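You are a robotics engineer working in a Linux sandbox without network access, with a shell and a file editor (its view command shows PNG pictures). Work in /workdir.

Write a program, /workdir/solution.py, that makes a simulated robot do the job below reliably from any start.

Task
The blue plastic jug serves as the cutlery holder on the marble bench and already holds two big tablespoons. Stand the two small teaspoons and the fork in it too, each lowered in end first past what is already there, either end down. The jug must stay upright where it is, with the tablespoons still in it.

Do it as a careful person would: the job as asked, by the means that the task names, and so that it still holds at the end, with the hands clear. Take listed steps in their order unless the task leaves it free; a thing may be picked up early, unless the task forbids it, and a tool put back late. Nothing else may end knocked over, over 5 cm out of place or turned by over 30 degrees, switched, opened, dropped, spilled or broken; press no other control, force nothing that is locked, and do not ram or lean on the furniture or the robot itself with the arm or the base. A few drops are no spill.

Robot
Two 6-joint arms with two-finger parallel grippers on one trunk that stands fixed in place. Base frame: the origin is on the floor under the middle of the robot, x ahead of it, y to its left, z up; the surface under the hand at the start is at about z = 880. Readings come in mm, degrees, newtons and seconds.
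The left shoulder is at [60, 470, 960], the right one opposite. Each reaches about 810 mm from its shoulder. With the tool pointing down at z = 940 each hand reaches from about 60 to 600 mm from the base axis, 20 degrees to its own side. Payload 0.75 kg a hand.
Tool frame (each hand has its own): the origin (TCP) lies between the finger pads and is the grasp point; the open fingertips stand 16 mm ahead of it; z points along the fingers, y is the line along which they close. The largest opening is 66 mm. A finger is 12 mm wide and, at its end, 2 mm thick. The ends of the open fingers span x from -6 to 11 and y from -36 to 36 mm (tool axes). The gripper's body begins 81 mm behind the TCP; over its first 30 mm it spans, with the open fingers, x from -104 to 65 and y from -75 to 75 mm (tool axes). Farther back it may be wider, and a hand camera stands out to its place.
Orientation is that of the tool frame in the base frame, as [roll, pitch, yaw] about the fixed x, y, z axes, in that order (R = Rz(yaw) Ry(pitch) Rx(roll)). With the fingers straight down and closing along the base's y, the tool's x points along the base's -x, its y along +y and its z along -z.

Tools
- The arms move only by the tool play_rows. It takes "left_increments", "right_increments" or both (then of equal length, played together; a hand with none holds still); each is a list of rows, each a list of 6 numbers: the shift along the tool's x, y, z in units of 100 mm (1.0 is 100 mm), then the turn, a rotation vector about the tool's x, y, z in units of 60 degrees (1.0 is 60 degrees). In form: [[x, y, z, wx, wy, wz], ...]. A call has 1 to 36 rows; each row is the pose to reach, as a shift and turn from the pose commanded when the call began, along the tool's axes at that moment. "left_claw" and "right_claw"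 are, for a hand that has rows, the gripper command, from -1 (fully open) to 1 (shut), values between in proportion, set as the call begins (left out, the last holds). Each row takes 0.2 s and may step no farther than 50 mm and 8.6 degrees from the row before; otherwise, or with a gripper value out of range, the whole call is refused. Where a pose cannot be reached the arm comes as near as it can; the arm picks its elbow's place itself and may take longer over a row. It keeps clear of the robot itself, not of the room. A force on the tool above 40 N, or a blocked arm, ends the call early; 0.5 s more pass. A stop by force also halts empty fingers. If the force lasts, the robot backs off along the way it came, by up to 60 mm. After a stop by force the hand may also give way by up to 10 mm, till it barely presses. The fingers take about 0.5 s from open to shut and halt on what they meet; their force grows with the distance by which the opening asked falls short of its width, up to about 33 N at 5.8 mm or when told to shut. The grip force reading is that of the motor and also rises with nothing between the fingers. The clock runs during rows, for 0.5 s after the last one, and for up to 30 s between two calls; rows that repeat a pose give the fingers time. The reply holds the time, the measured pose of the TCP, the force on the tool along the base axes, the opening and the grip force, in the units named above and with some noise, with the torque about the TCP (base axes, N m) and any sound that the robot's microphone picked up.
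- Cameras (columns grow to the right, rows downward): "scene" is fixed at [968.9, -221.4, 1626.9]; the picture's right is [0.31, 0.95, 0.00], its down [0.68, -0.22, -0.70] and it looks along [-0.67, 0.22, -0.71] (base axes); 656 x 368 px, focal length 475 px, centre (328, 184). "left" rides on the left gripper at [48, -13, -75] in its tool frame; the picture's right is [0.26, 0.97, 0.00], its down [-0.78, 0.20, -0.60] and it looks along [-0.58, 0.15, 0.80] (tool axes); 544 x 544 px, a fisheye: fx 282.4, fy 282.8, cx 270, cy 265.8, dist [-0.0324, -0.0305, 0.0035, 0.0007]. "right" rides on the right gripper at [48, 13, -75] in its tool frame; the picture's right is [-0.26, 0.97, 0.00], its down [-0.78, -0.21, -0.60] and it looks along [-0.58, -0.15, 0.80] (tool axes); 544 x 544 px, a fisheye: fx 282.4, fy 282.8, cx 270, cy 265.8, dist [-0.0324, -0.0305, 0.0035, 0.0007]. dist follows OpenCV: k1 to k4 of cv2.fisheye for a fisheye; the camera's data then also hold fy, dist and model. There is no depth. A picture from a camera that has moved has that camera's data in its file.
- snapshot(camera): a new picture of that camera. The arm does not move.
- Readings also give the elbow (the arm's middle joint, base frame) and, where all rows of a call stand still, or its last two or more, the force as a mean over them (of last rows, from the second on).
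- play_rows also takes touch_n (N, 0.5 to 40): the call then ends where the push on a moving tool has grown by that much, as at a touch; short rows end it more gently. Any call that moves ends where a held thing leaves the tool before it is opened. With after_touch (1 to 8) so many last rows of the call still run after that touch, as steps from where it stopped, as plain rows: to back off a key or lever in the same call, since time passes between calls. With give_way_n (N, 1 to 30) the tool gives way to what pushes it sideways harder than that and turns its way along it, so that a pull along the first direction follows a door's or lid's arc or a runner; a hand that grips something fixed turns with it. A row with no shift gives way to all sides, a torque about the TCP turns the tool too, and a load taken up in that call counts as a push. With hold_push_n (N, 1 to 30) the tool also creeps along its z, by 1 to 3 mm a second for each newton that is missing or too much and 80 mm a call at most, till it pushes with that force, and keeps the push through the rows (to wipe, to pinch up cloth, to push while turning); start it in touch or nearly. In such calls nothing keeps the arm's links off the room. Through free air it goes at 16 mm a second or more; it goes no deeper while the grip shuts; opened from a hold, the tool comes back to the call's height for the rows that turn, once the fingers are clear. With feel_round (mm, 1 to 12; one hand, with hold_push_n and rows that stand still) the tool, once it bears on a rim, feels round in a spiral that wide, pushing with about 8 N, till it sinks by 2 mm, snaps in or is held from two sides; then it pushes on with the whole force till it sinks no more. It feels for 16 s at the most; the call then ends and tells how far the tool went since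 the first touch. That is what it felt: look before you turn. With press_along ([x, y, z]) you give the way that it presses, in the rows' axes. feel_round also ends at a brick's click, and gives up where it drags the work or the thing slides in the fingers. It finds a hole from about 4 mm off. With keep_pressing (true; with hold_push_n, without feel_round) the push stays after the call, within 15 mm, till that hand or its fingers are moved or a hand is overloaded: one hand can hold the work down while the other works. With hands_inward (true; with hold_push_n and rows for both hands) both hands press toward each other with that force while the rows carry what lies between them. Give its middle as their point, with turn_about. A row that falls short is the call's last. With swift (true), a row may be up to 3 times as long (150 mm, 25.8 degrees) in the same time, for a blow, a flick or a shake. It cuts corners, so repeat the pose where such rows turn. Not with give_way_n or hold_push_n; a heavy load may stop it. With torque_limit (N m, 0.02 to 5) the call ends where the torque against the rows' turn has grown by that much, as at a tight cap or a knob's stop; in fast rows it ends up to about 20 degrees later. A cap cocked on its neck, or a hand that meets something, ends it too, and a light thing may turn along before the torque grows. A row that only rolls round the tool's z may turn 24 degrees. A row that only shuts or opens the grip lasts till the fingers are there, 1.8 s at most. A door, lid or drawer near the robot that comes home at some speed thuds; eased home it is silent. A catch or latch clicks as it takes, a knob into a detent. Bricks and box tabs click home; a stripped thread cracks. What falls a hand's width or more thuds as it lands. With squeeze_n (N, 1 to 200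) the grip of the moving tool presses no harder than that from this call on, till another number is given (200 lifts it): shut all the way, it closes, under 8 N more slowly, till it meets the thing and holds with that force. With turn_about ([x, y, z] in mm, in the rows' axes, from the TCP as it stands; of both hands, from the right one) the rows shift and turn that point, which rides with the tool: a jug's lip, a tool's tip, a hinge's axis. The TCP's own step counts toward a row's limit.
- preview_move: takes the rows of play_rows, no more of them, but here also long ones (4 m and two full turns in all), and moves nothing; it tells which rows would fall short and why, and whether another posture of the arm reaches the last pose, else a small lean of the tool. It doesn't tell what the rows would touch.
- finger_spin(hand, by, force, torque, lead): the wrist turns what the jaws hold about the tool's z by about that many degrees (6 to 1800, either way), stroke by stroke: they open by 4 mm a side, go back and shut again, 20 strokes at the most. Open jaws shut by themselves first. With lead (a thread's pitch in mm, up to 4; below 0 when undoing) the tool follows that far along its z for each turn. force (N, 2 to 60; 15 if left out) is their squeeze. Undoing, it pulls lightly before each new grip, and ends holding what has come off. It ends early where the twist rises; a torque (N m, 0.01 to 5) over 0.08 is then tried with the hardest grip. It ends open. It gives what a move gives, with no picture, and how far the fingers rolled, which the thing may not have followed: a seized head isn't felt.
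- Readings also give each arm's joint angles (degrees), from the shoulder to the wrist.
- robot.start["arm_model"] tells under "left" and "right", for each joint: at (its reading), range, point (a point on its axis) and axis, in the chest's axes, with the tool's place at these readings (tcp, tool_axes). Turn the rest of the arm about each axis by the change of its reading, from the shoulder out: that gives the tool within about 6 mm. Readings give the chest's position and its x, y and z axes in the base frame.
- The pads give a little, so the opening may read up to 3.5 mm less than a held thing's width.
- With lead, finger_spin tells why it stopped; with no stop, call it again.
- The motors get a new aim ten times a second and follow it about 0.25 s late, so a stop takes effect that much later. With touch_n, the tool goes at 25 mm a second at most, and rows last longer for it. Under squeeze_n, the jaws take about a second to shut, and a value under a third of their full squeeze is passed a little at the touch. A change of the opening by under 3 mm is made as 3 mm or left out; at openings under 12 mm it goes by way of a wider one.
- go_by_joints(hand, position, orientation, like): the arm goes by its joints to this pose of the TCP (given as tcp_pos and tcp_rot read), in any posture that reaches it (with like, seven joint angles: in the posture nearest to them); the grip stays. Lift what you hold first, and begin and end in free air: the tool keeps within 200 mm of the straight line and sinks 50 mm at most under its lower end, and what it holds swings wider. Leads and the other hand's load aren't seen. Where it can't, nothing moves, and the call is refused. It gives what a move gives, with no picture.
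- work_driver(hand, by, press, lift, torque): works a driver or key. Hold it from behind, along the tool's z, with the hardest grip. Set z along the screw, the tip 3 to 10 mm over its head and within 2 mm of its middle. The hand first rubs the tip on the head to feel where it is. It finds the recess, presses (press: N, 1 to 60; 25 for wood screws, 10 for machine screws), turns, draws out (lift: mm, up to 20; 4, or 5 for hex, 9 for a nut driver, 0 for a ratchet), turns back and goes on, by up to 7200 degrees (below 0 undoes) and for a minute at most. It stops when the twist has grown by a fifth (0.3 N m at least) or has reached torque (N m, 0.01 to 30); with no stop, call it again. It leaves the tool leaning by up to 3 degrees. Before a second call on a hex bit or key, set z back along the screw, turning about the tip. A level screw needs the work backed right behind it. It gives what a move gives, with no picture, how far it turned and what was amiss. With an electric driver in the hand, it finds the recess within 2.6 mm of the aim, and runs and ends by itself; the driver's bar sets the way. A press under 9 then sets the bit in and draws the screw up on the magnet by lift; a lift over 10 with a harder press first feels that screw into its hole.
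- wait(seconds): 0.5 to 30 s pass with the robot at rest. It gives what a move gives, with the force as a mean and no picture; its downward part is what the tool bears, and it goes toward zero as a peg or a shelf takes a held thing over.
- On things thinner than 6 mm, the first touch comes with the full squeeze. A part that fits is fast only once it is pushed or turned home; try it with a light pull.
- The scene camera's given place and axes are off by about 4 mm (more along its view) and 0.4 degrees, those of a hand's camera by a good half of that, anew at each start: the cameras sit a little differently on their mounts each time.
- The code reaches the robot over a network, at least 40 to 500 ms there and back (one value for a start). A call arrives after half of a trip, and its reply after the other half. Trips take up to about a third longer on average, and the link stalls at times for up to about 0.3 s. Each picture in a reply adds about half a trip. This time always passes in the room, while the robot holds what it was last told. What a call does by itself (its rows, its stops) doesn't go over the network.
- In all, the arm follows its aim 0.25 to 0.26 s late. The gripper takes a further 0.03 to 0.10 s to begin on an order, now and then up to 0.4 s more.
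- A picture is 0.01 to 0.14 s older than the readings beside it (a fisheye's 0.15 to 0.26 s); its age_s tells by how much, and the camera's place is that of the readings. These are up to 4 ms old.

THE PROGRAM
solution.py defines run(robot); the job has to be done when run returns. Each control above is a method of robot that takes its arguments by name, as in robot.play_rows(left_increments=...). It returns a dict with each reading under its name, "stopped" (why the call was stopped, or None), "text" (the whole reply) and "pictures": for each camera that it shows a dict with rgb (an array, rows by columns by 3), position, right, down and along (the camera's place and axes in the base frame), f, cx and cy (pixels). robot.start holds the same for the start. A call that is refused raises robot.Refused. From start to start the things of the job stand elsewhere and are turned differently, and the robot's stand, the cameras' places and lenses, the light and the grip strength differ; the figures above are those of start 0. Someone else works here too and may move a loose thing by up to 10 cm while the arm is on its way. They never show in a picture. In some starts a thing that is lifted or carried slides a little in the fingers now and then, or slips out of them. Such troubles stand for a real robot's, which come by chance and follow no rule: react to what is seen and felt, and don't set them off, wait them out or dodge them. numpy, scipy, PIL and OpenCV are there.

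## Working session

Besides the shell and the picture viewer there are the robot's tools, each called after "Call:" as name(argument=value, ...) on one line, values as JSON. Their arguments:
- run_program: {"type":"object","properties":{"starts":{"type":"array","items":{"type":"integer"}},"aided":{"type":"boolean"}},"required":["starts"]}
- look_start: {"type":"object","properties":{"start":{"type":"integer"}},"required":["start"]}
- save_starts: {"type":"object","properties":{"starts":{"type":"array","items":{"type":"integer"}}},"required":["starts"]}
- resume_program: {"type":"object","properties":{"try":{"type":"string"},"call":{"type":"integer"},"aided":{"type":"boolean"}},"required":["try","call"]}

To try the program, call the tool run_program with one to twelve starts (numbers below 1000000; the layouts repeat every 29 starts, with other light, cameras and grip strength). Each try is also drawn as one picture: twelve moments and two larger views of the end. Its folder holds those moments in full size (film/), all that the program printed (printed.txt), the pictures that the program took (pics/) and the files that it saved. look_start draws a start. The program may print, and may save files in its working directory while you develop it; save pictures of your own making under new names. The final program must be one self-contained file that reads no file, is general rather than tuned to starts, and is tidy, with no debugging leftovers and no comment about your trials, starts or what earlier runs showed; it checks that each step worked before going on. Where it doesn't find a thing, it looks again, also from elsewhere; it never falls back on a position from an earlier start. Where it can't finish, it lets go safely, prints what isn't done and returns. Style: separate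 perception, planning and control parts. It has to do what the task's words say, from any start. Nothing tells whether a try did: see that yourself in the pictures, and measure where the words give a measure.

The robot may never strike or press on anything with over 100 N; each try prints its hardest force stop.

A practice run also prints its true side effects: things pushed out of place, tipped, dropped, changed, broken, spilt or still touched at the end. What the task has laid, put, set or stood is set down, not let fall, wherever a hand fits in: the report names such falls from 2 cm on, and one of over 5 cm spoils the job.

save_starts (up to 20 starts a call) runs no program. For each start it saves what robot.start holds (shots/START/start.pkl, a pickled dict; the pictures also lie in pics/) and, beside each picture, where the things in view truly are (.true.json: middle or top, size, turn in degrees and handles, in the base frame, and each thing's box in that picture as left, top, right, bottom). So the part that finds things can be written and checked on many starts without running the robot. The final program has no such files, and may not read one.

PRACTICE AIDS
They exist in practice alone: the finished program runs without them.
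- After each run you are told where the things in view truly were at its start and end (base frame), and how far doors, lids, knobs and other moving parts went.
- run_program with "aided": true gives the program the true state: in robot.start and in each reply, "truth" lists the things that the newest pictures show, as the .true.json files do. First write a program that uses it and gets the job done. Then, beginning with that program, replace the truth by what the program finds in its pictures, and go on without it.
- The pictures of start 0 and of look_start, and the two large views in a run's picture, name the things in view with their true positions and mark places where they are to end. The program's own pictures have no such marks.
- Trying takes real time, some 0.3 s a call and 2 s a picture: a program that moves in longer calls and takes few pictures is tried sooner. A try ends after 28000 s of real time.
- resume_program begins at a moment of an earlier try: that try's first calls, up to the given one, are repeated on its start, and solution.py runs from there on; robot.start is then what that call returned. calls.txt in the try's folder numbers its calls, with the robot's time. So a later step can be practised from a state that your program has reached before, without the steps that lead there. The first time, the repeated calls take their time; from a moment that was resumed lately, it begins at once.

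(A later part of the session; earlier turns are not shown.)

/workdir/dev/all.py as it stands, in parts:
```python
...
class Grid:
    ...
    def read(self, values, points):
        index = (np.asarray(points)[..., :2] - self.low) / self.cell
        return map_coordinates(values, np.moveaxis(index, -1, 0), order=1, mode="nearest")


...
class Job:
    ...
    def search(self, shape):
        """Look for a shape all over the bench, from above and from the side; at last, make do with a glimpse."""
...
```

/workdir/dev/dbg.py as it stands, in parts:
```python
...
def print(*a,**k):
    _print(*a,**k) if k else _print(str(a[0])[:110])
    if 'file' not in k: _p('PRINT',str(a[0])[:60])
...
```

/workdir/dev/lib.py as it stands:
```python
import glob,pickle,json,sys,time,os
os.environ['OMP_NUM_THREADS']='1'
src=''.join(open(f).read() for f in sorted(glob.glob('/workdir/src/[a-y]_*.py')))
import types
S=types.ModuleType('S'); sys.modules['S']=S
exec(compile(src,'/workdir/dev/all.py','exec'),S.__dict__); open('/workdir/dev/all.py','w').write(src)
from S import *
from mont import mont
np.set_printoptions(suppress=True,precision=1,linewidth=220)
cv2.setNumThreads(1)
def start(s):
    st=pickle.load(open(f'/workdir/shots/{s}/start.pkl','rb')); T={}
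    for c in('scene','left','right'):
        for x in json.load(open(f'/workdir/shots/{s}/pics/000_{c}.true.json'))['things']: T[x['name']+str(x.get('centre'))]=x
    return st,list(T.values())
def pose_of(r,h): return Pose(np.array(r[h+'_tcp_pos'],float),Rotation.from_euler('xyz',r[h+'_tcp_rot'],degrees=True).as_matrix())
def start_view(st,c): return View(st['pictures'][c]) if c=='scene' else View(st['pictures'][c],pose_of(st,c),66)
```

```bash
cd /workdir; cat dev/dbg.py; echo ------; cat dev/t_lean.py; echo -----; cat dev/t_floor.py; ls runs/049_start100; python3 - <<'E'
import json,glob
for f in sorted(glob.glob('shots/205/pics/*scene*.true.json')+glob.glob('shots/205/*scene*.true.json')):
    for t in json.load(open(f)):
        if 'jug' in t['name'] or 'spoon' in t['name']: print(t)
E
```

```text
# ---- development wrappers (never part of the final file) ----
import pickle, time, traceback
np.set_printoptions(suppress=True, precision=1, linewidth=220)
_L=[]; _F=open('trace.txt','w'); _T={'truth':None,'t':0}
def _p(*a):
    print(f"[{_T['t']:5.0f}]",*a,file=_F,flush=True)
class _Robot:
    def __init__(s,r): s.r=r; s.start=r.start; s.Refused=r.Refused; s.n=0
    def __getattr__(s,k):
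        def f(**kw):
            o=getattr(s.r,k)(**kw); s.n+=1; _T['t']=o.get('time_s',_T['t'])
            if o.get('truth') is not None: _T['truth']=o['truth']
            x=[(a,o[a]) for a in o if 'sound' in a or 'heard' in a or 'micro' in a]
            if x or o.get('stopped'): _p('  call',s.n,k,'STOP',str(o.get('stopped'))[:90],x)
            if k=='snapshot':
                c=kw['camera']; a=_J.arms.get(c)
                _L.append(dict(n=s.n,cam=c,pic=o['pictures'][c],pose=(a.pose.position,a.pose.axes) if a else None,width=a.width if a else None,q=a.joints if a else None,truth=o.get('truth'),tag=traceback.extract_stack()[-3].name))
            return o
        return f
def _near(p):
    T=[t for t in _T['truth'] or [] if t['name'] in('teaspoon','fork')]
    return min(T,key=lambda t:np.linalg.norm(np.array(t['centre'])-p),default=None)
def _wrap(owner,name,show):
    g=globals(); f=g[name] if owner is None else getattr(owner,name)
    def w(*a,**k):
        t=time.process_time(); r=f(*a,**k); m=show(r,*a,**k)
        if m is not None: _p(name,m,f'({time.process_time()-t:.1f}s)' if time.process_time()-t>2 else '')
        return r
    if owner is None: g[name]=w
    else: setattr(owner,name,w)
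_ps=lambda p:f'{p.shape.name[0]}({p.centre[0]:.0f},{p.centre[1]:.0f},{wrap(p.heading):.0f}){p.score:.2f}'
_wrap(None,'find_pieces',lambda r,*a:f'#{len(_L)-1} '+' '.join(map(_ps,r[:4])))
_wrap(None,'track_piece',lambda r,*a:('mid ' if len(a)>3 else '')+f'#{len(_L)-1} {r[0]:.2f} {r[1] and r[1].state}')
_wrap(None,'fit_rim',lambda r,v,near,reach:f'#{len(_L)-1} {r and (r.centre,r.centre-near,r.twist)}')
_wrap(None,'plan_move',lambda r,*a,**k:r and f'{r.hand} c{r.cost:.1f} from{r.grasp.from_end:.0f} lean{r.grasp.lean} spin{r.grasp.spin} roll{r.grasp.roll} '+(_ps(r.spot) if r.spot else ''))
_wrap(Jug,'set_sectors',lambda r,s,a,b:None if a.all() else f'stems {SECTORS[a].astype(int).tolist()[::2]} handle {SECTORS[b]}')
def _held(arm,tag):
    h=arm.body.hold
    if _T['truth'] is None or h is None: return
    if traceback.extract_stack()[-3].name=='lay_down': return
    if traceback.extract_stack()[-3].name=='lower_into_jug' and arm.pose.place(h.foot[None])[0,2]-884>16: return
    _J.robot.snapshot(camera=arm.hand); _L[-1]['tag']=tag; _L[-1]['grasp']=(h.shape.name,h.grasp.from_end,h.grasp.lean,h.grasp.spin,h.grasp.roll)
    c=arm.pose.place(h.at([h.shape.solid_length/2]))[0]; d=arm.pose.axes@h.axes[:,0]; t=_near(c)
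    A=arm.pose.axes@h.axes; J=[x['top'] for x in _T['truth'] if x['name']=='jug']
    _p(f'   held #{len(_L)-1} w',arm.width,'model',c,'true-model',t and np.array(t['centre'])-c,t and f"dyaw{wrap(t['yaw']-heading_of(-A[:,1])):.0f} dtilt{t['tilt']-np.degrees(np.arccos(A[2,2])):.0f} {t['foot_top_z']}",'jug',J and J[0][:2])
def _grip(r,arm,opening,rows=4):
    return f'{arm.hand} {opening} -> {arm.width} F{arm.reading[arm.hand+"_gripper_force"]} at {arm.pose.position} {arm.reading[arm.hand+"_ft_force"]} q{arm.joints.round()}' if rows>4 else None
_wrap(Arm,'grip',_grip)
_wrap(None,'new_side',lambda r,*a:f'{r}')
_td=Arm.touch_down; _pl=Arm._play; _S=[]; _R=[]
def _play(arm,aims):
    _pl(arm,aims); r=arm.reading; h=arm.hand
    _R.append(dict(t=_T['t'],who=[f.name for f in traceback.extract_stack()[-7:-1]],aim=arm.aim.copy(),q=arm.joints,p=arm.pose.position,F=r[h+'_ft_force'],T=r[h+'_wrist_torque'],h=h,lag=arm.lag.copy(),pa=arm.kinematics.pose(arm.aim).position))
    _S.append((arm.pose.position.copy(),arm.reading[arm.hand+'_ft_force'][2]))
Arm._play=_play
def _touch(arm,pose,*a,**k):
    _S[:]=[(arm.pose.position.copy(),arm.reading[arm.hand+'_ft_force'][2])]
    try: return _td(arm,pose,*a,**k)
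    finally:
        z=np.array([p[2] for p,_ in _S])-pose.position[2]
        _p('touch_down err',arm.pose.position-pose.position,f'from {_S[0][0]-pose.position}')
        _p('  steps',' '.join(f'{a:.1f}' for a in -np.diff(z)),'| F',' '.join(f'{f:.0f}' for _,f in _S))
Arm.touch_down=_touch
_wrap(None,'find_pivot',lambda r,*a:f'#{len(_L)-1} {r}')
_oa=OutlineFit.add
def _add(s,view,im,*a):
    r=_oa(s,view,im,*a)
    if traceback.extract_stack()[-2].name=='lower_into_jug': _p(f'  rim #{len(_L)-1}',s.centre,s.twist,f'{np.nansum(r):.0f}/{np.isfinite(r).sum()}')
    return r
OutlineFit.add=_add
_ch=Arm.check_hold
def _check(arm): _held(arm,'check'); _ch(arm)
Arm.check_hold=_check
_rs=Placing.resting
def _rest(s,sh,side): _p('placed',s.foot,'side',side,'swing',s.swing,f'fs{heading_of(s.foot)%360:.0f} c{s.cost:.1f} drift{45*np.linalg.norm(s.slope):.0f}{"D" if s.foot[2]>5 else ""}{"B" if s.axes[:,2]@toward(s.heading)<0 else ""}'); return _rs(s,sh,side)
Placing.resting=_rest
_print=print
def print(*a,**k):
    _print(*a,**k) if k else _print(str(a[0])[:110])
    if 'file' not in k: _p('PRINT',str(a[0])[:60])
def run(robot):
    global _J
    _J=Job(_Robot(robot))
    try: _J.work()
    finally:
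        _J.finish()
        _p('calls',_J.robot.n); pickle.dump(_L,open('log.pkl','wb')); pickle.dump(_R,open('steps.pkl','wb'))

def _injug():
    T=_T['truth'] or []; J=[x['top'] for x in T if x['name']=='jug']
    if not J: return
    for t in T:
        d=np.array(t.get('centre',[0,0,0]))-J[0]
        if t['name'] in('teaspoon','fork','tablespoon') and np.hypot(*d[:2])<110:
            _p('   in jug',t['name'],f"r{np.hypot(*d[:2]):.0f} side{heading_of(d)%360:.0f} z{t['centre'][2]:.0f} {t['foot_top_z']} tilt{t['tilt']}")
_wrap(Job,'look_into_jug',lambda r,s:_injug())

_wd=Arm.withdraw
def _tabs(arm,tag):
    if _T['truth'] is None: return
    _J.robot.snapshot(camera=arm.hand); _L[-1]['tag']=tag
    _p('   tabs',tag,f'#{len(_L)-1}',[(t['name'][:3],[round(x) for x in t.get('centre') or t.get('top')]) for t in _T['truth'] if t['name'] in('tablespoon','jug')])
def _withdraw(arm): _tabs(arm,'opened'); _wd(arm); _tabs(arm,'withdrawn')
Arm.withdraw=_withdraw

_lo=Arm.lean_over
def _lean(arm,heading,lift):
    f=lambda:arm.pose.place(arm.body.hold.foot[None])[0]
    a,p=f(),arm.pose; _lo(arm,heading,lift); _p('   lean_over',lift,'foot moved',f()-a,'tcp',arm.pose.position-p.position,'turn',turn_vector(arm.pose.axes@p.axes.T)@toward(heading+90))
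Arm.lean_over=_lean
------
import sys,re,glob,math
for a in sys.argv[1:]:
  for d in sorted(glob.glob(f'/workdir/runs/{a}_*'),key=lambda d:int(d.split('start')[1])):
    try: L=open(d+'/trace.txt').read().replace('[ ','[').split('\n')
    except: continue
    held=None; out=[]; pend=None; seen=[]
    for i,l in enumerate(L):
        if 'held #' in l: held=l
        if 'plan_move' in l: mv=l
        if 'find_pivot' in l: piv=l.split('#')[1].split()[1]
        if 'placed' in l and held:
            m=re.search(r'dyaw(\S+) dtilt(\S+) \[(\d+)',held); f=[float(x) for x in re.search(r'placed \[([^\]]*)\]',l)[1].split()]
            side=float(re.search(r'side (\S+)',l)[1]); dr=re.search(r'drift(\d+D?B?)',l)
            v=lambda k:[float(x) for x in re.search(k+r' \[([^\]]*)\]',held)[1].replace(',',' ').split()]
            try:
                c=[a+b-j for a,b,j in zip(v(' model'),v('true-model'),v('jug'))]; cs=f"c(r{math.hypot(*c):.0f} s{math.degrees(math.atan2(c[1],c[0]))%360:.0f})"
            except Exception: cs=''
            held=None; B=[]
            for k in L[i+1:i+14]:
                if 'in jug teaspoon' in k or 'in jug fork' in k: B.append((k.split('in jug ')[1][0],*map(int,re.search(r'r(\d+) side(\d+) z(\d+).*tilt(\d+)',k).groups())))
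                if 'plan_move' in k: break
            out.append(f"{'t' if 'from19' in mv else 'f'} r{math.hypot(*f[:2]):.0f}+{dr[1] if dr else ''} s{math.degrees(math.atan2(f[1],f[0]))%360:.0f}>{side%360:.0f} p{piv} "+(f"dt{m[2]} z{int(m[3])-884}" if m else '?')+f' {cs} -> '+' '.join(f'{b[0]}(r{b[1]} s{b[2]} z{b[3]})' for b in B))
    print(d[14:],'\n     '.join(out))
-----
from lib import *
ims=[]
for r in sys.argv[1:]:
    L=pickle.load(open(f'/workdir/runs/{r}/log.pkl','rb')); n=0
    for i,l in enumerate(L):
        if l['tag']!='look' or l['cam']=='scene': continue
        T=[t for t in l['truth'] or [] if t['name']=='tablespoon']
        J=[x['top'] for k in L for x in k['truth'] or [] if x['name']=='jug']
        if not J: continue
        v=View(l['pic'],Pose(*l['pose']),l['width'])
        if level_distance(v.position,J[0])>80: continue
        rim=fit_rim(v,np.r_[J[0][:2],1010.],40)
        if not rim or v.position[2]<1170: continue
        g=Grid(rim.centre-75,rim.centre+75,.6,rim.centre[2]-110)
        im=v.sample(v.rgb,v.project(g.points,rim.twist))[::-1,::-1,::-1]
        im=(255*(im/255)**.7).astype(np.uint8).copy(); cv2.circle(im,(125,125),int(44/.6),(0,0,255),1); cv2.circle(im,(125,125),2,(0,0,255),1)
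        cv2.putText(im,f'{r[4:]} #{i} off{level_distance(v.position,rim.centre):.0f}',(2,12),0,.4,(0,255,255),1); ims.append(im); n+=1
        if n==4: break
cv2.imwrite('m.png',mont(ims,4))
calls.txt
film
film.png
log.pkl
pics
printed.txt
solution.py
steps.pkl
trace.txtTraceback (most recent call last):
  File "<stdin>", line 4, in <module>
TypeError: string indices must be integers, not 'str'
```

```bash
cd /workdir; cat src/b_see.py | sed -n 1,261p
```

```text
# ----------------------------------------------------------------------------------------------
# Perception
# ----------------------------------------------------------------------------------------------

EDGE_CONTRAST = 4.0
HAND_SPREAD = (40, 40, 7, 20, 3, 3, 3)
SCENE_SPREAD = (40, 40, 4, 20, 0.01, 0.01, 0.01)
DESCENT_SPREAD = (8, 8, 7, 0.01, 2.5, 2.5, 0.7)
RIM_SPREAD = (40, 40, 6, 0.01, 0.7, 0.7, 0.7)
SURE_SCORE = 0.5
LIKELY_SCORE = 0.42
SECTORS = np.arange(0.0, 360.0, 3.0)


class Camera:
    """Where a camera is and how it maps points to pixels.

    A hand's camera is truly turned by some degrees about the TCP (the pivot) from where it is
    read; that unknown turn is called the twist.
    """

    def __init__(self, data, pivot=None):
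        self.position = np.array(data["position"], float)
        self.axes = np.array([data["right"], data["down"], data["along"]], float)
        self.focal = np.array([data["f"], data.get("fy", data["f"])])
        self.centre = np.array([data["cx"], data["cy"]])
        self.distortion = data.get("dist")
        self.pivot = self.position if pivot is None else pivot

    def project(self, points, twist=None):
        points = np.asarray(points, float)
        if twist is not None:
            points = self.pivot + (points - self.pivot) @ turn(twist)
        local = (points - self.position) @ self.axes.T
        if self.distortion is None:
            scale = 1.0 / np.maximum(local[..., 2], 1e-6)
        else:
            radius = np.hypot(local[..., 0], local[..., 1]) + 1e-9
            angle = np.minimum(np.arctan2(radius, local[..., 2]), 1.4)
            scale = angle * np.polyval([*self.distortion[::-1], 1.0], angle ** 2) / radius
        return self.centre + self.focal * local[..., :2] * scale[..., None]


class View(Camera):
    """A picture with its camera; `usable` leaves out the lens's dark border and the fingers."""

    def __init__(self, picture, hand_pose=None, opening=None):
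        super().__init__(picture, None if hand_pose is None else hand_pose.position)
        self.rgb = np.ascontiguousarray(picture["rgb"][..., :3], np.float32)
        self.grey = self.rgb.mean(axis=2)
        self.white = np.percentile(self.grey, 99.8)
        self.on_hand = hand_pose is not None
        self.spread = HAND_SPREAD if self.on_hand else SCENE_SPREAD
        usable = np.zeros(self.grey.shape, np.uint8)
        usable[2:-2, 2:-2] = 1
        if self.on_hand:
            rows, columns = np.indices(usable.shape)
            usable[np.hypot(columns - self.centre[0], rows - self.centre[1]) > 272] = 0
            z = np.array([20.0, 8, -5, -18, -28, -38, -45, -50, -55, -62, -70, -81])
            palm = np.stack([np.c_[np.full(11, -30.0), np.linspace(-75, 75, 11), np.full(11, height)]
                             for height in (-71.0, -90.0)], 1)
            for sections in (palm, *(finger_corners(z, opening, side, 1.2) for side in (-1, 1))):
                pixels = self.project(hand_pose.place(sections)).astype(np.int32)
                for pair in zip(pixels, pixels[1:]):
                    cv2.fillConvexPoly(usable, cv2.convexHull(np.concatenate(pair)), 0)
        self.usable = usable

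    @staticmethod
    def sample(image, pixels):
        flat = pixels.reshape(len(pixels), -1, 2).astype(np.float32)
        values = cv2.remap(image, flat[..., 0], flat[..., 1], cv2.INTER_LINEAR)
        return values.reshape(pixels.shape[:-1] + image.shape[2:])

    def shows(self, pixels):
        return self.sample(self.usable, pixels) > 0


class Grid:
    """Square cells over a level rectangle; rows run along x and columns along y."""

    def __init__(self, low, high, cell, z):
        self.low, self.cell = np.array(low[:2], float), cell
        x, y = np.meshgrid(np.arange(low[0], high[0], cell), np.arange(low[1], high[1], cell),
                           indexing="ij")
        self.points = np.stack([x, y, np.full_like(x, z)], -1)

    def read(self, values, points):
        index = (np.asarray(points)[..., :2] - self.low) / self.cell
        return map_coordinates(values, np.moveaxis(index, -1, 0), order=1, mode="nearest")


@dataclass
class Piece:
    """A piece of cutlery lying level; its heading runs from the handle to the head."""
    shape: Shape
    centre: np.ndarray
    heading: float
    score: float = 0.0

    def at(self, from_handle_end):
        offset = np.asarray(from_handle_end, float)[..., None] - self.shape.length / 2
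        return self.centre + offset * toward(self.heading)

    def spine(self):
        return self.at(np.linspace(0, self.shape.length, 13))

    def distance(self, points):
        along = (np.asarray(points) - self.centre) @ toward(self.heading)
        return level_distance(points, self.at(np.clip(along + self.shape.length / 2, 0, self.shape.length)))


class OutlineFit:
    """Place of a level outline and the camera's twist, from the edges in one or more views.

    The views of one fit are taken with the hand in much the same posture, so they share the twist.
    The state is position (3), heading and twist (3).
    """

    def __init__(self, guess, spread, twist=(0.0, 0.0, 0.0)):
        self.shape = guess.shape
        self.state = np.r_[guess.centre, guess.heading, twist]
        self.prior, self.spread = np.r_[self.state[:4], 0.0, 0.0, 0.0], np.array(spread, float)
        self.matches = []

    centre = property(lambda self: self.state[:3].copy())
    heading = property(lambda self: self.state[3])
    twist = property(lambda self: self.state[4:].copy())
    piece = property(lambda self: Piece(self.shape, self.centre, self.heading))

    @staticmethod
    def pixels(view, state, points):
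        return view.project(state[:3] + points @ rot_z(state[3]).T, state[4:])

    def add(self, view, image, reaches=(6.0, 4.0, 2.5, 2.0)):
        """Take in one more view; returns for each outline point how well an edge bears it out."""
        image = cv2.GaussianBlur(image, (0, 0), 0.7)
        self.matches.append(None)
        for reach in reaches:
            self.matches[-1] = self._match(view, image, reach)[0]
            self.state = least_squares(self._misfit, self.state, x_scale=self.spread, max_nfev=12).x
        return self._match(view, image, 2.0)[1]

    def _match(self, view, image, reach):
        points, normals = self.shape.points, self.shape.normals
        at = self.pixels(view, self.state, points)
        tangent = self.pixels(view, self.state, points + 0.1 * np.cross(UP, normals)) - at
        tangent /= np.linalg.norm(tangent, axis=1, keepdims=True)
        across = tangent[:, ::-1] * [-1, 1]
        steps = np.arange(-reach - 0.5, reach + 0.75, 0.25)
        probe = at[:, None] + steps[:, None] * across[:, None]
        profile, shown = view.sample(image, probe), view.shows(probe)
        slope = np.maximum(profile[:, :-4] - profile[:, 4:], 0) * (shown[:, :-4] & shown[:, 4:])
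        steps = steps[2:-2]
        best = np.argmax(slope * np.exp(-0.5 * (steps / reach) ** 2), axis=1)
        contrast = slope[np.arange(len(best)), best]
        edge = at + steps[best, None] * across
        askew = np.diff(view.sample(image, edge[:, None] + [[-0.5], [0.5]] * tangent[:, None]))[:, 0]
        strength = contrast ** 2 / (contrast ** 2 + 4 * askew ** 2 + EDGE_CONTRAST ** 2)
        seen = shown.mean(axis=1) > 0.4
        support = np.where(shown.all(axis=1), strength * np.exp(-0.5 * (steps[best] / 1.0) ** 2), np.nan)
        return (view, points[seen], edge[seen], across[seen], strength[seen]), support

    def _misfit(self, state):
        misfit = [(state - self.prior) / self.spread]
        for view, points, edge, across, strength in self.matches:
            gap = np.sum((self.pixels(view, state, points) - edge) * across, axis=1)
            misfit.append(0.7 * np.sqrt(strength) * gap / (1 + gap ** 2) ** 0.25)
        return np.concatenate(misfit)


def edge_field(view, image, grid, twist=None):
    """Edges of an image laid on the grid, as the two parts of a gradient that is cut to unit length."""
    pixels = view.project(grid.points, twist)
    top = cv2.GaussianBlur(view.sample(image, pixels), (0, 0), 0.6)
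    valid = cv2.erode(view.shows(pixels).astype(np.uint8), np.ones((3, 3), np.uint8))
    dx, dy = np.gradient(top)
    weight = valid / np.sqrt(dx ** 2 + dy ** 2 + (1.5 * EDGE_CONTRAST) ** 2)
    return [cv2.GaussianBlur(part * weight, (0, 0), 0.5) for part in (dx, dy)]


def outline_kernels(shape, heading, cell):
    points = shape.points @ rot_z(heading).T / cell
    inward = -shape.normals @ rot_z(heading).T
    half = np.ceil(np.abs(points[:, :2]).max(axis=0)).astype(int) + 1
    corner = np.floor(points[:, :2]).astype(int)
    kernels = np.zeros((2, *(2 * half + 1)), np.float32)
    for step in product((0, 1), repeat=2):
        share = np.prod(1 - np.abs(points[:, :2] - corner - step), axis=1) / len(points)
        for kernel, value in zip(kernels, inward.T):
            np.add.at(kernel, tuple((corner + half + step).T), share * value)
    return kernels


def outline_guesses(edges, grid, shape, headings, count):
    """The places on the grid where the shape's outline best matches the edges."""
    best = np.full(grid.points.shape[:2], -1.0, np.float32)
    best_heading = np.zeros_like(best)
    for heading in headings:
        score = sum(cv2.filter2D(channel, -1, kernel, borderType=cv2.BORDER_CONSTANT)
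                    for channel, kernel in zip(edges, outline_kernels(shape, heading, grid.cell)))
        best_heading[score > best] = heading
        best = np.maximum(best, score)
    peaks = np.argwhere((best == cv2.dilate(best, np.ones((13, 13), np.uint8))) & (best > 0.1))
    peaks = sorted(map(tuple, peaks), key=lambda peak: -best[peak])[:count]
    return [Piece(shape, grid.points[p].copy(), float(best_heading[p]), float(best[p])) for p in peaks]


def fit_piece(fit, view, *reaches):
    """Take a view into a piece's fit and tell how well it is borne out.

    The piece must be bright and on marble, and all of its parts must show.  Points that are hidden,
    or lost in a glare that is wider than a handle, count for a little.
    """
    shape, support = fit.shape, fit.add(view, view.grey, *reaches)
    shown = np.isfinite(support)
    if shown.sum() < 10:
        return 0.0
    points = shape.points + np.multiply.outer([-1.5, 2.5, 2.5], shape.normals)
    points[2, :, 1] += 6.0 * np.sign(shape.points[:, 1])
    inside, outside, beside = view.sample(view.grey, fit.pixels(view, fit.state, points)) / view.white
    support = np.where(shown, np.maximum(support, 0.4 * (np.minimum(outside, beside) > 0.93)), 0.3)
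    by_part = [support[shape.parts == part].mean() for part in np.unique(shape.parts)]
    brightness = np.percentile(inside[shown], 30) / 0.8, np.percentile(outside[shown], 30) / 0.42
    return (0.6 * support.mean() + 0.4 * min(by_part)) * np.prod(np.minimum(brightness, 1.0))


def find_pieces(view, low, high, plausible):
    """What may be cutlery lying on the bench at plausible places within a rectangle, the surest first."""
    grid = Grid(low, high, 1.6, BENCH_Z + PIECE_Z)
    edges = edge_field(view, view.grey, grid)
    found = []
    for shape in (TEASPOON, FORK):
        for guess in list(filter(plausible, outline_guesses(edges, grid, shape, np.arange(0, 360, 3.0), 120)))[:16]:
            found.append(replace(guess, score=fit_piece(OutlineFit(guess, view.spread), view)))
    kept = []
    for piece in sorted(found, key=lambda p: -p.score):
        if all(np.median(other.distance(piece.spine())) > 8 for other in kept):
            kept.append(piece)
    return kept


def track_piece(view, piece, pitch_axis, earlier=None):
    """Score and fit of a piece near its expected place in a slanting view, where the twist tells most.

    An earlier fit of the same piece, from much the same posture, is carried on.
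    """
    reach = np.abs(piece.spine() - piece.centre).max(axis=0) + 70
    grid = Grid(piece.centre - reach, piece.centre + reach, 1.6, BENCH_Z + PIECE_Z)
    fits = [(0.0, None)]
    for twist in np.outer([0.0, -3.0, 3.0, -6.0, 6.0], pitch_axis):
        edges = edge_field(view, view.grey, grid, twist)
        for guess in outline_guesses(edges, grid, piece.shape, piece.heading + np.arange(-18, 19, 2.0), 2):
            fit = OutlineFit(guess, HAND_SPREAD, twist)
            if earlier is not None:
                fit.matches = list(earlier.matches)
            fits.append((fit_piece(fit, view, (8.0, 5.0, 2.5, 2.0)), fit))
    if earlier is not None:
        fits.append((fit_piece(earlier, view, (14.0, 8.0, 4.0, 2.5, 2.0)), earlier))
    return max(fits, key=lambda scored: scored[0])
```

```bash
cd /workdir; cat > dev/t_caught.py <<'E'
import sys,re,glob,math
import numpy as np
rows=[]
for a in sys.argv[1:]:
  for d in sorted(glob.glob(f'/workdir/runs/{a}_*'),key=lambda d:int(d.split('start')[1])):
    try: L=open(d+'/trace.txt').read().replace('[ ','[').split('\n')
    except: continue
    td=held=None; lift=0
    for i,l in enumerate(L):
        if 'plan_move' in l: mv=l
        if 'touch_down err' in l: td=l; held=None; st=L[i+1]; lift=0
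        if 'lean_over' in l: lift=float(re.search(r'foot moved \[([^\]]*)\]',l)[1].split()[2])
        if 'held #' in l: held=l
        if 'placed' in l and td:
            e=[float(x) for x in re.search(r'err \[([^\]]*)\]',td)[1].split()]
            m=held and re.search(r'dyaw(\S+) dtilt(\S+) \[(\d+)',held)
            k='t' if 'from19' in mv else 'f'
            B=[]
            for x in L[i+1:i+16]:
                if ('in jug teaspoon' in x and k=='t') or ('in jug fork' in x and k=='f'): B.append(re.search(r'z(\d+)',x.split('side')[1])[1])
                if 'plan_move' in x: break
            rows.append((k,e[2],int(m[3])-884 if m else None,lift,d[14:],B,'D' if 'D' in l.split('drift')[-1] else '')); td=None
for k in 'tf':
    R=sorted([r for r in rows if r[0]==k],key=lambda r:r[1])
    print(k,len(R),np.percentile([r[1] for r in R],[0,5,25,50,75,95,100]))
    for r in R:
        if r[1]>6 or k=='f': print('  ',r[1],r[2],r[3],r[4],r[5],r[6])
E
python3 dev/t_caught.py 042 043 044 045 046 047 048 049 050
```

```text
t 62 [-8.    -3.485  0.4    3.35   5.3   10.455 19.7  ]
   6.1 None 2.8 049_start52 ['945'] D
   6.6 11 0 042_start175 ['945'] D
   7.0 4 0 047_start174 [] D
   7.8 0 0 042_start188 ['945', '945'] 
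   9.1 None 0 045_start101 ['945'] D
   9.2 6 0.9 050_start44 ['945', '942'] 
   9.6 0 0 047_start187 ['946'] 
   10.5 0 0 042_start187 ['945'] 
   12.5 7 0 046_start175 ['944'] 
   15.7 13 -2.4 048_start174 ['945', '945'] D
   19.7 9 0 043_start174 ['945'] 
f 31 [-6.3  -5.25 -2.3   1.4   4.7  12.55 15.  ]
   -6.3 1 0 045_start175 ['979'] 
   -6.1 5 0 042_start175 ['979'] 
   -4.4 0 0.3 050_start44 ['978'] 
   -3.7 6 0 042_start185 ['979'] 
   -3.2 0 0 047_start185 ['978'] 
   -3.1 2 0 045_start107 ['979'] 
   -2.8 1 0 047_start100 ['979'] 
   -2.8 -1 0.1 049_start52 ['979'] 
   -1.8 0 0 047_start141 ['976'] 
   -1.7 1 0 045_start185 ['979'] 
   -1.7 0 0 046_start175 ['977'] 
   -0.0 -1 0 042_start187 ['975'] 
   0.3 2 -2.0 049_start100 ['979'] 
   0.8 1 1.4 048_start174 ['979'] 
   1.2 4 4.3 049_start44 ['979'] 
   1.4 0 0 047_start107 ['979'] 
   1.7 1 0 044_start187 ['979'] 
   1.9 7 0 045_start100 ['969'] 
   2.4 -1 0 042_start199 ['978'] 
   2.4 0 1.2 049_start31 ['979'] 
   2.6 3 0 045_start174 ['978'] 
   3.9 1 0 042_start178 ['979'] 
   4.2 2 0 042_start197 ['979'] 
   5.2 0 0 047_start187 ['979'] 
   6.1 5 0 042_start188 ['979'] 
   7.5 8 0 045_start101 ['978'] 
   8.3 5 0 043_start174 ['978'] 
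   9.0 7 -7.1 049_start145 ['979'] 
   10.1 12 0 042_start174 ['980'] 
   15.0 None 0 045_start197 ['979'] 
   15.0 10 0 047_start174 ['977'] 
```

```bash
cd /workdir; cat > dev/t_supp.py <<'E'
import sys,re,glob,math
import numpy as np
rows=[]
for a in sys.argv[1:]:
  for d in sorted(glob.glob(f'/workdir/runs/{a}_*'),key=lambda d:int(d.split('start')[1])):
    try: L=open(d+'/trace.txt').read().replace('[ ','[').split('\n')
    except: continue
    cur=[]
    for i,l in enumerate(L):
        if 'plan_move' in l: mv=l; cur=[]
        if 'fit_rim' in l and 'array' in l: sight=np.array([float(x) for x in re.search(r'array\(\[([^\]]*)\]',l)[1].split(',')])
        m=re.search(r'  rim #\d+ \[([^\]]*)\] \[([^\]]*)\] (\d+)/(\d+)',l)
        if m: cur.append((np.array([float(x) for x in m[1].split()])-sight,int(m[3]),int(m[4])))
        if 'placed' in l and cur: rows.append(('t' if 'from19' in mv else 'f',d[14:],cur)); cur=[]
for k in 'tf':
    R=[r for r in rows if r[0]==k]
    print(k,len(R))
    for j in range(4):
        s=np.array([(r[2][j][1],r[2][j][2],np.hypot(*r[2][j][0][:2])) for r in R])
        print('  ',j,'supp',np.percentile(s[:,0],[0,5,25,50]),'shown',np.percentile(s[:,1],[0,5,25,50]),'ratio',np.percentile(s[:,0]/np.maximum(s[:,1],1),[0,5,25,50]).round(2),'drift',np.percentile(s[:,2],[50,75,95,100]).round())
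    for r in R:
        if r[2][0][1]<10 or r[2][0][1]<0.35*r[2][0][2] or max(np.hypot(*c[0][:2]) for c in r[2])>14: print('    ',r[1],[(c[0].round().tolist(),c[1],c[2]) for c in r[2]])
E
python3 dev/t_supp.py 040 041 042 043 044 045 046 047 048 049 050; cat dev/t_plan.py
```

```text
t 66
   0 supp [ 5.  6.  9. 12.] shown [19. 19. 20. 21.] ratio [0.21 0.28 0.4  0.54] drift [4. 6. 8. 9.]
   1 supp [ 5.  7.  9. 12.] shown [17. 18. 19. 20.] ratio [0.26 0.35 0.46 0.55] drift [ 5.  7.  9. 16.]
   2 supp [ 7.   8.5 13.  19. ] shown [17. 18. 26. 30.] ratio [0.39 0.42 0.53 0.6 ] drift [ 5.  9. 11. 13.]
   3 supp [10.  20.  26.  30.5] shown [16.   35.75 44.   46.  ] ratio [0.44 0.48 0.6  0.64] drift [ 5.  8. 12. 15.]
     040_start175 [([2.0, -0.0, -0.0], 8, 21), ([1.0, -3.0, 3.0], 16, 31), ([3.0, -3.0, 6.0], 33, 47), ([4.0, -3.0, 6.0], 34, 50)]
     041_start176 [([2.0, -0.0, 0.0], 8, 20), ([2.0, -0.0, 3.0], 15, 27), ([1.0, -1.0, 2.0], 20, 29), ([2.0, -1.0, 2.0], 32, 47)]
     041_start176 [([1.0, 0.0, 1.0], 9, 20), ([-2.0, -5.0, 2.0], 20, 31), ([0.0, -5.0, 1.0], 29, 44), ([0.0, -2.0, 1.0], 36, 48)]
     042_start185 [([4.0, -4.0, -4.0], 6, 23), ([3.0, -6.0, -2.0], 7, 20), ([2.0, -8.0, 1.0], 7, 18), ([-1.0, -5.0, 5.0], 28, 43)]
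     042_start187 [([-2.0, -1.0, -4.0], 9, 29), ([-5.0, -3.0, -1.0], 7, 19), ([-4.0, -6.0, 1.0], 24, 35), ([-4.0, -6.0, 1.0], 35, 48)]
     042_start197 [([-3.0, -2.0, 2.0], 6, 20), ([-4.0, -2.0, 3.0], 24, 39), ([-4.0, -0.0, 3.0], 28, 46), ([-6.0, 1.0, 3.0], 20, 44)]
     042_start197 [([0.0, -4.0, 1.0], 9, 19), ([0.0, -4.0, 3.0], 22, 44), ([0.0, -2.0, 2.0], 25, 48), ([1.0, -1.0, 2.0], 32, 51)]
     042_start199 [([1.0, -1.0, -0.0], 6, 21), ([-0.0, -1.0, 10.0], 7, 20), ([-1.0, -5.0, 14.0], 25, 42), ([-0.0, -6.0, 14.0], 30, 50)]
     045_start100 [([-5.0, 2.0, -2.0], 7, 25), ([-7.0, -4.0, -3.0], 8, 18), ([-10.0, -6.0, 0.0], 17, 38), ([-10.0, -6.0, 0.0], 30, 49)]
     045_start185 [([4.0, -5.0, -5.0], 9, 25), ([5.0, -3.0, 3.0], 8, 21), ([5.0, -7.0, 5.0], 8, 18), ([-1.0, -6.0, 6.0], 29, 42)]
     045_start197 [([-3.0, -2.0, 2.0], 6, 19), ([-4.0, -1.0, 3.0], 22, 35), ([-4.0, 0.0, 3.0], 25, 42), ([-4.0, 0.0, 3.0], 22, 43)]
     046_start175 [([2.0, -0.0, -0.0], 9, 21), ([0.0, 0.0, -2.0], 7, 18), ([4.0, -4.0, 7.0], 30, 45), ([3.0, -2.0, 6.0], 32, 48)]
     047_start100 [([1.0, 2.0, 6.0], 8, 29), ([-2.0, 2.0, 3.0], 7, 24), ([-13.0, 1.0, 4.0], 10, 24), ([-13.0, 2.0, 0.0], 28, 45)]
     047_start141 [([5.0, 4.0, 0.0], 6, 21), ([2.0, 8.0, 6.0], 5, 18), ([2.0, 2.0, 13.0], 15, 30), ([3.0, 1.0, 14.0], 27, 45)]
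     047_start185 [([4.0, -3.0, 3.0], 7, 21), ([1.0, -12.0, -1.0], 8, 21), ([-2.0, -4.0, 3.0], 30, 47), ([-0.0, -4.0, 3.0], 34, 50)]
     049_start31 [([-2.0, -2.0, -0.0], 7, 19), ([-4.0, -3.0, 1.0], 14, 27), ([-6.0, -3.0, 0.0], 23, 38), ([-5.0, -2.0, 0.0], 33, 44)]
     049_start31 [([-1.0, 0.0, 1.0], 9, 20), ([-4.0, 2.0, -2.0], 10, 22), ([-5.0, -5.0, 2.0], 27, 49), ([-5.0, -2.0, 2.0], 23, 46)]
     049_start44 [([7.0, 1.0, -1.0], 16, 24), ([8.0, 4.0, 1.0], 12, 20), ([10.0, 3.0, 2.0], 11, 18), ([14.0, 5.0, 2.0], 20, 29)]
     049_start52 [([-4.0, -0.0, 0.0], 5, 19), ([-6.0, 1.0, 2.0], 15, 30), ([-6.0, 1.0, 2.0], 23, 40), ([-7.0, 1.0, 2.0], 28, 48)]
     049_start100 [([-3.0, -3.0, -10.0], 9, 19), ([-15.0, -6.0, -3.0], 12, 27), ([-11.0, -1.0, -3.0], 25, 51), ([-9.0, -2.0, -2.0], 25, 49)]
     049_start100 [([-5.0, 1.0, -2.0], 5, 24), ([-4.0, -3.0, -2.0], 5, 19), ([-7.0, -8.0, 0.0], 11, 18), ([-9.0, -7.0, 1.0], 28, 44)]
f 33
   0 supp [ 2.   5.4 10.  14. ] shown [13. 17. 21. 26.] ratio [0.11 0.24 0.47 0.57] drift [4. 6. 8. 9.]
   1 supp [ 1.   3.8  9.  16. ] shown [12.  14.2 16.  24. ] ratio [0.08 0.22 0.49 0.61] drift [ 5.  6. 10. 13.]
   2 supp [ 3.  8. 14. 24.] shown [13. 13. 21. 48.] ratio [0.23 0.42 0.52 0.56] drift [ 6.  7. 12. 17.]
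   3 supp [ 2.   5.8 17.  33. ] shown [11. 12. 34. 70.] ratio [0.17 0.35 0.51 0.56] drift [ 6.  8. 14. 16.]
     040_start175 [([-3.0, 7.0, -3.0], 3, 28), ([5.0, 6.0, -9.0], 2, 15), ([7.0, -6.0, 9.0], 19, 45), ([5.0, -4.0, 8.0], 23, 45)]
     042_start175 [([1.0, -1.0, 0.0], 8, 17), ([2.0, -1.0, -0.0], 8, 15), ([1.0, -3.0, 0.0], 3, 13), ([3.0, -8.0, 6.0], 21, 35)]
     042_start178 [([-1.0, -0.0, -0.0], 2, 13), ([-4.0, 2.0, -4.0], 1, 12), ([-13.0, 1.0, -5.0], 21, 33), ([-16.0, 2.0, -4.0], 26, 44)]
     043_start174 [([1.0, 4.0, -6.0], 8, 21), ([-3.0, 2.0, -4.0], 13, 18), ([-5.0, -1.0, -13.0], 22, 38), ([-3.0, 2.0, -11.0], 33, 55)]
     045_start101 [([-3.0, 1.0, 0.0], 9, 18), ([-1.0, -0.0, -2.0], 40, 62), ([1.0, 0.0, 0.0], 45, 73), ([1.0, 0.0, 1.0], 51, 81)]
     046_start175 [([-5.0, -4.0, 0.0], 7, 17), ([-2.0, -6.0, 1.0], 22, 36), ([-1.0, -6.0, 3.0], 33, 62), ([3.0, -3.0, 3.0], 36, 75)]
     047_start107 [([-0.0, 4.0, -1.0], 8, 18), ([-3.0, 3.0, -3.0], 23, 50), ([-4.0, -3.0, -1.0], 35, 67), ([-5.0, -3.0, -2.0], 42, 78)]
     047_start187 [([-1.0, -6.0, 1.0], 15, 34), ([4.0, -4.0, -0.0], 5, 18), ([10.0, -6.0, -4.0], 24, 48), ([12.0, -8.0, -2.0], 35, 69)]
     049_start145 [([-3.0, -5.0, -2.0], 11, 38), ([-12.0, -3.0, 5.0], 11, 39), ([-16.0, 7.0, 4.0], 21, 51), ([-14.0, 4.0, 4.0], 28, 71)]
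from lib import *
def setup(s):
    st,T=start(s); v=start_view(st,'scene'); room=Room(); foot=find_jug(v); room.jug=Jug(foot)
    J=[x for x in T if x['name']=='measuring jug']
    if not J: return None
    y=J[0]['yaw']; d=wrap(SECTORS-y); room.jug.set_sectors((d>-4)&(d<30),abs(d)<4); room.jug.occupied=room.jug.stems.copy()
    room.pieces=[Piece(TEASPOON if t['name']=='teaspoon' else FORK,np.r_[t['centre'][:2],884],t['yaw']+90) for t in T if t['name'] in('teaspoon','fork')]
    room.pieces.sort(key=lambda p:p.shape.length)
    room.take_in(v)
    # stand-in for hand views
    X=room.grid.points; cl=[t for t in T if t['name'] in('tea glass','arak glass','coffee cup')]
    if cl: room.votes[(X[...,0]<cl[0]['centre'][0]-65)&(X[...,0]>room.front_edge)]=1
    room.update_clutter()
    B={h:Body(Kinematics(st,h),np.array([48,13*(1 if h=='right' else -1),-75.])) for h in('left','right')}
    return room,B,y
if os.environ.get("G"): S.END_GRIPS.update(eval(os.environ["G"]))
if __name__=='__main__':
  for s in range(int(sys.argv[1]),int(sys.argv[2])):
    r=setup(s)
    if not r: continue
    room,B,y=r; out=f'{s:2d} e{room.front_edge:.0f}'; t0=time.time()
    for p in list(room.pieces):
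        m=plan_move(B,room,p,[],Counter()); out+=' | '+p.shape.name[0]
        if m and m.spot:
            out+=f' R({m.hand[0]}{m.cost:.1f})'; room.pieces[[q is p for q in room.pieces].index(True)]=p=m.spot; m=plan_move(B,room,p,[p],Counter())
        if not m or m.spot: out+=' NONE'; continue
        h=m.grasp.hold(); pl=plan_placing(B[m.hand],room,h); b=replace(B[m.hand],opening=RELEASE_OPENING)
        q=b.kinematics.solve(pl.pose(h,room.jug.foot,0))
        out+=f' {m.hand[0]}{m.grasp.lean:.0f} c{m.cost:.1f}/{pl.cost:.1f} s{wrap(pl.side-y):4.0f} r{np.hypot(*pl.foot[:2]):.0f}+{45*np.linalg.norm(pl.slope):.0f}{"D" if pl.foot[2]>5 else ""} w{np.linalg.norm(pl.swing):.0f} f{wrap(heading_of(pl.foot)-y):.0f}{"B" if pl.axes[:,2]@toward(pl.heading)<0 else ""} g{b.clearance(q,room.things_distance):.0f} E{b.kinematics.solve(pl.pose(h,room.jug.foot,CHECKED_HEIGHTS))[:,2].min():.0f}'
        room.jug.add(pl.resting(p.shape,pl.side)); room.pieces=[q for q in room.pieces if q is not p]
    print(out,f'{time.time()-t0:.0f}s',flush=True)
```

```bash
cd /workdir; python3 - <<'E'
import cv2,numpy as np
ims=[cv2.imread(f'runs/052_start205/pics/{i}_right.png') for i in (262,264,265,267,269,272)]
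m=np.vstack([np.hstack(ims[:3]),np.hstack(ims[3:])])
cv2.imwrite('dev/m.png',m)
E
```

```text
(no output)
```

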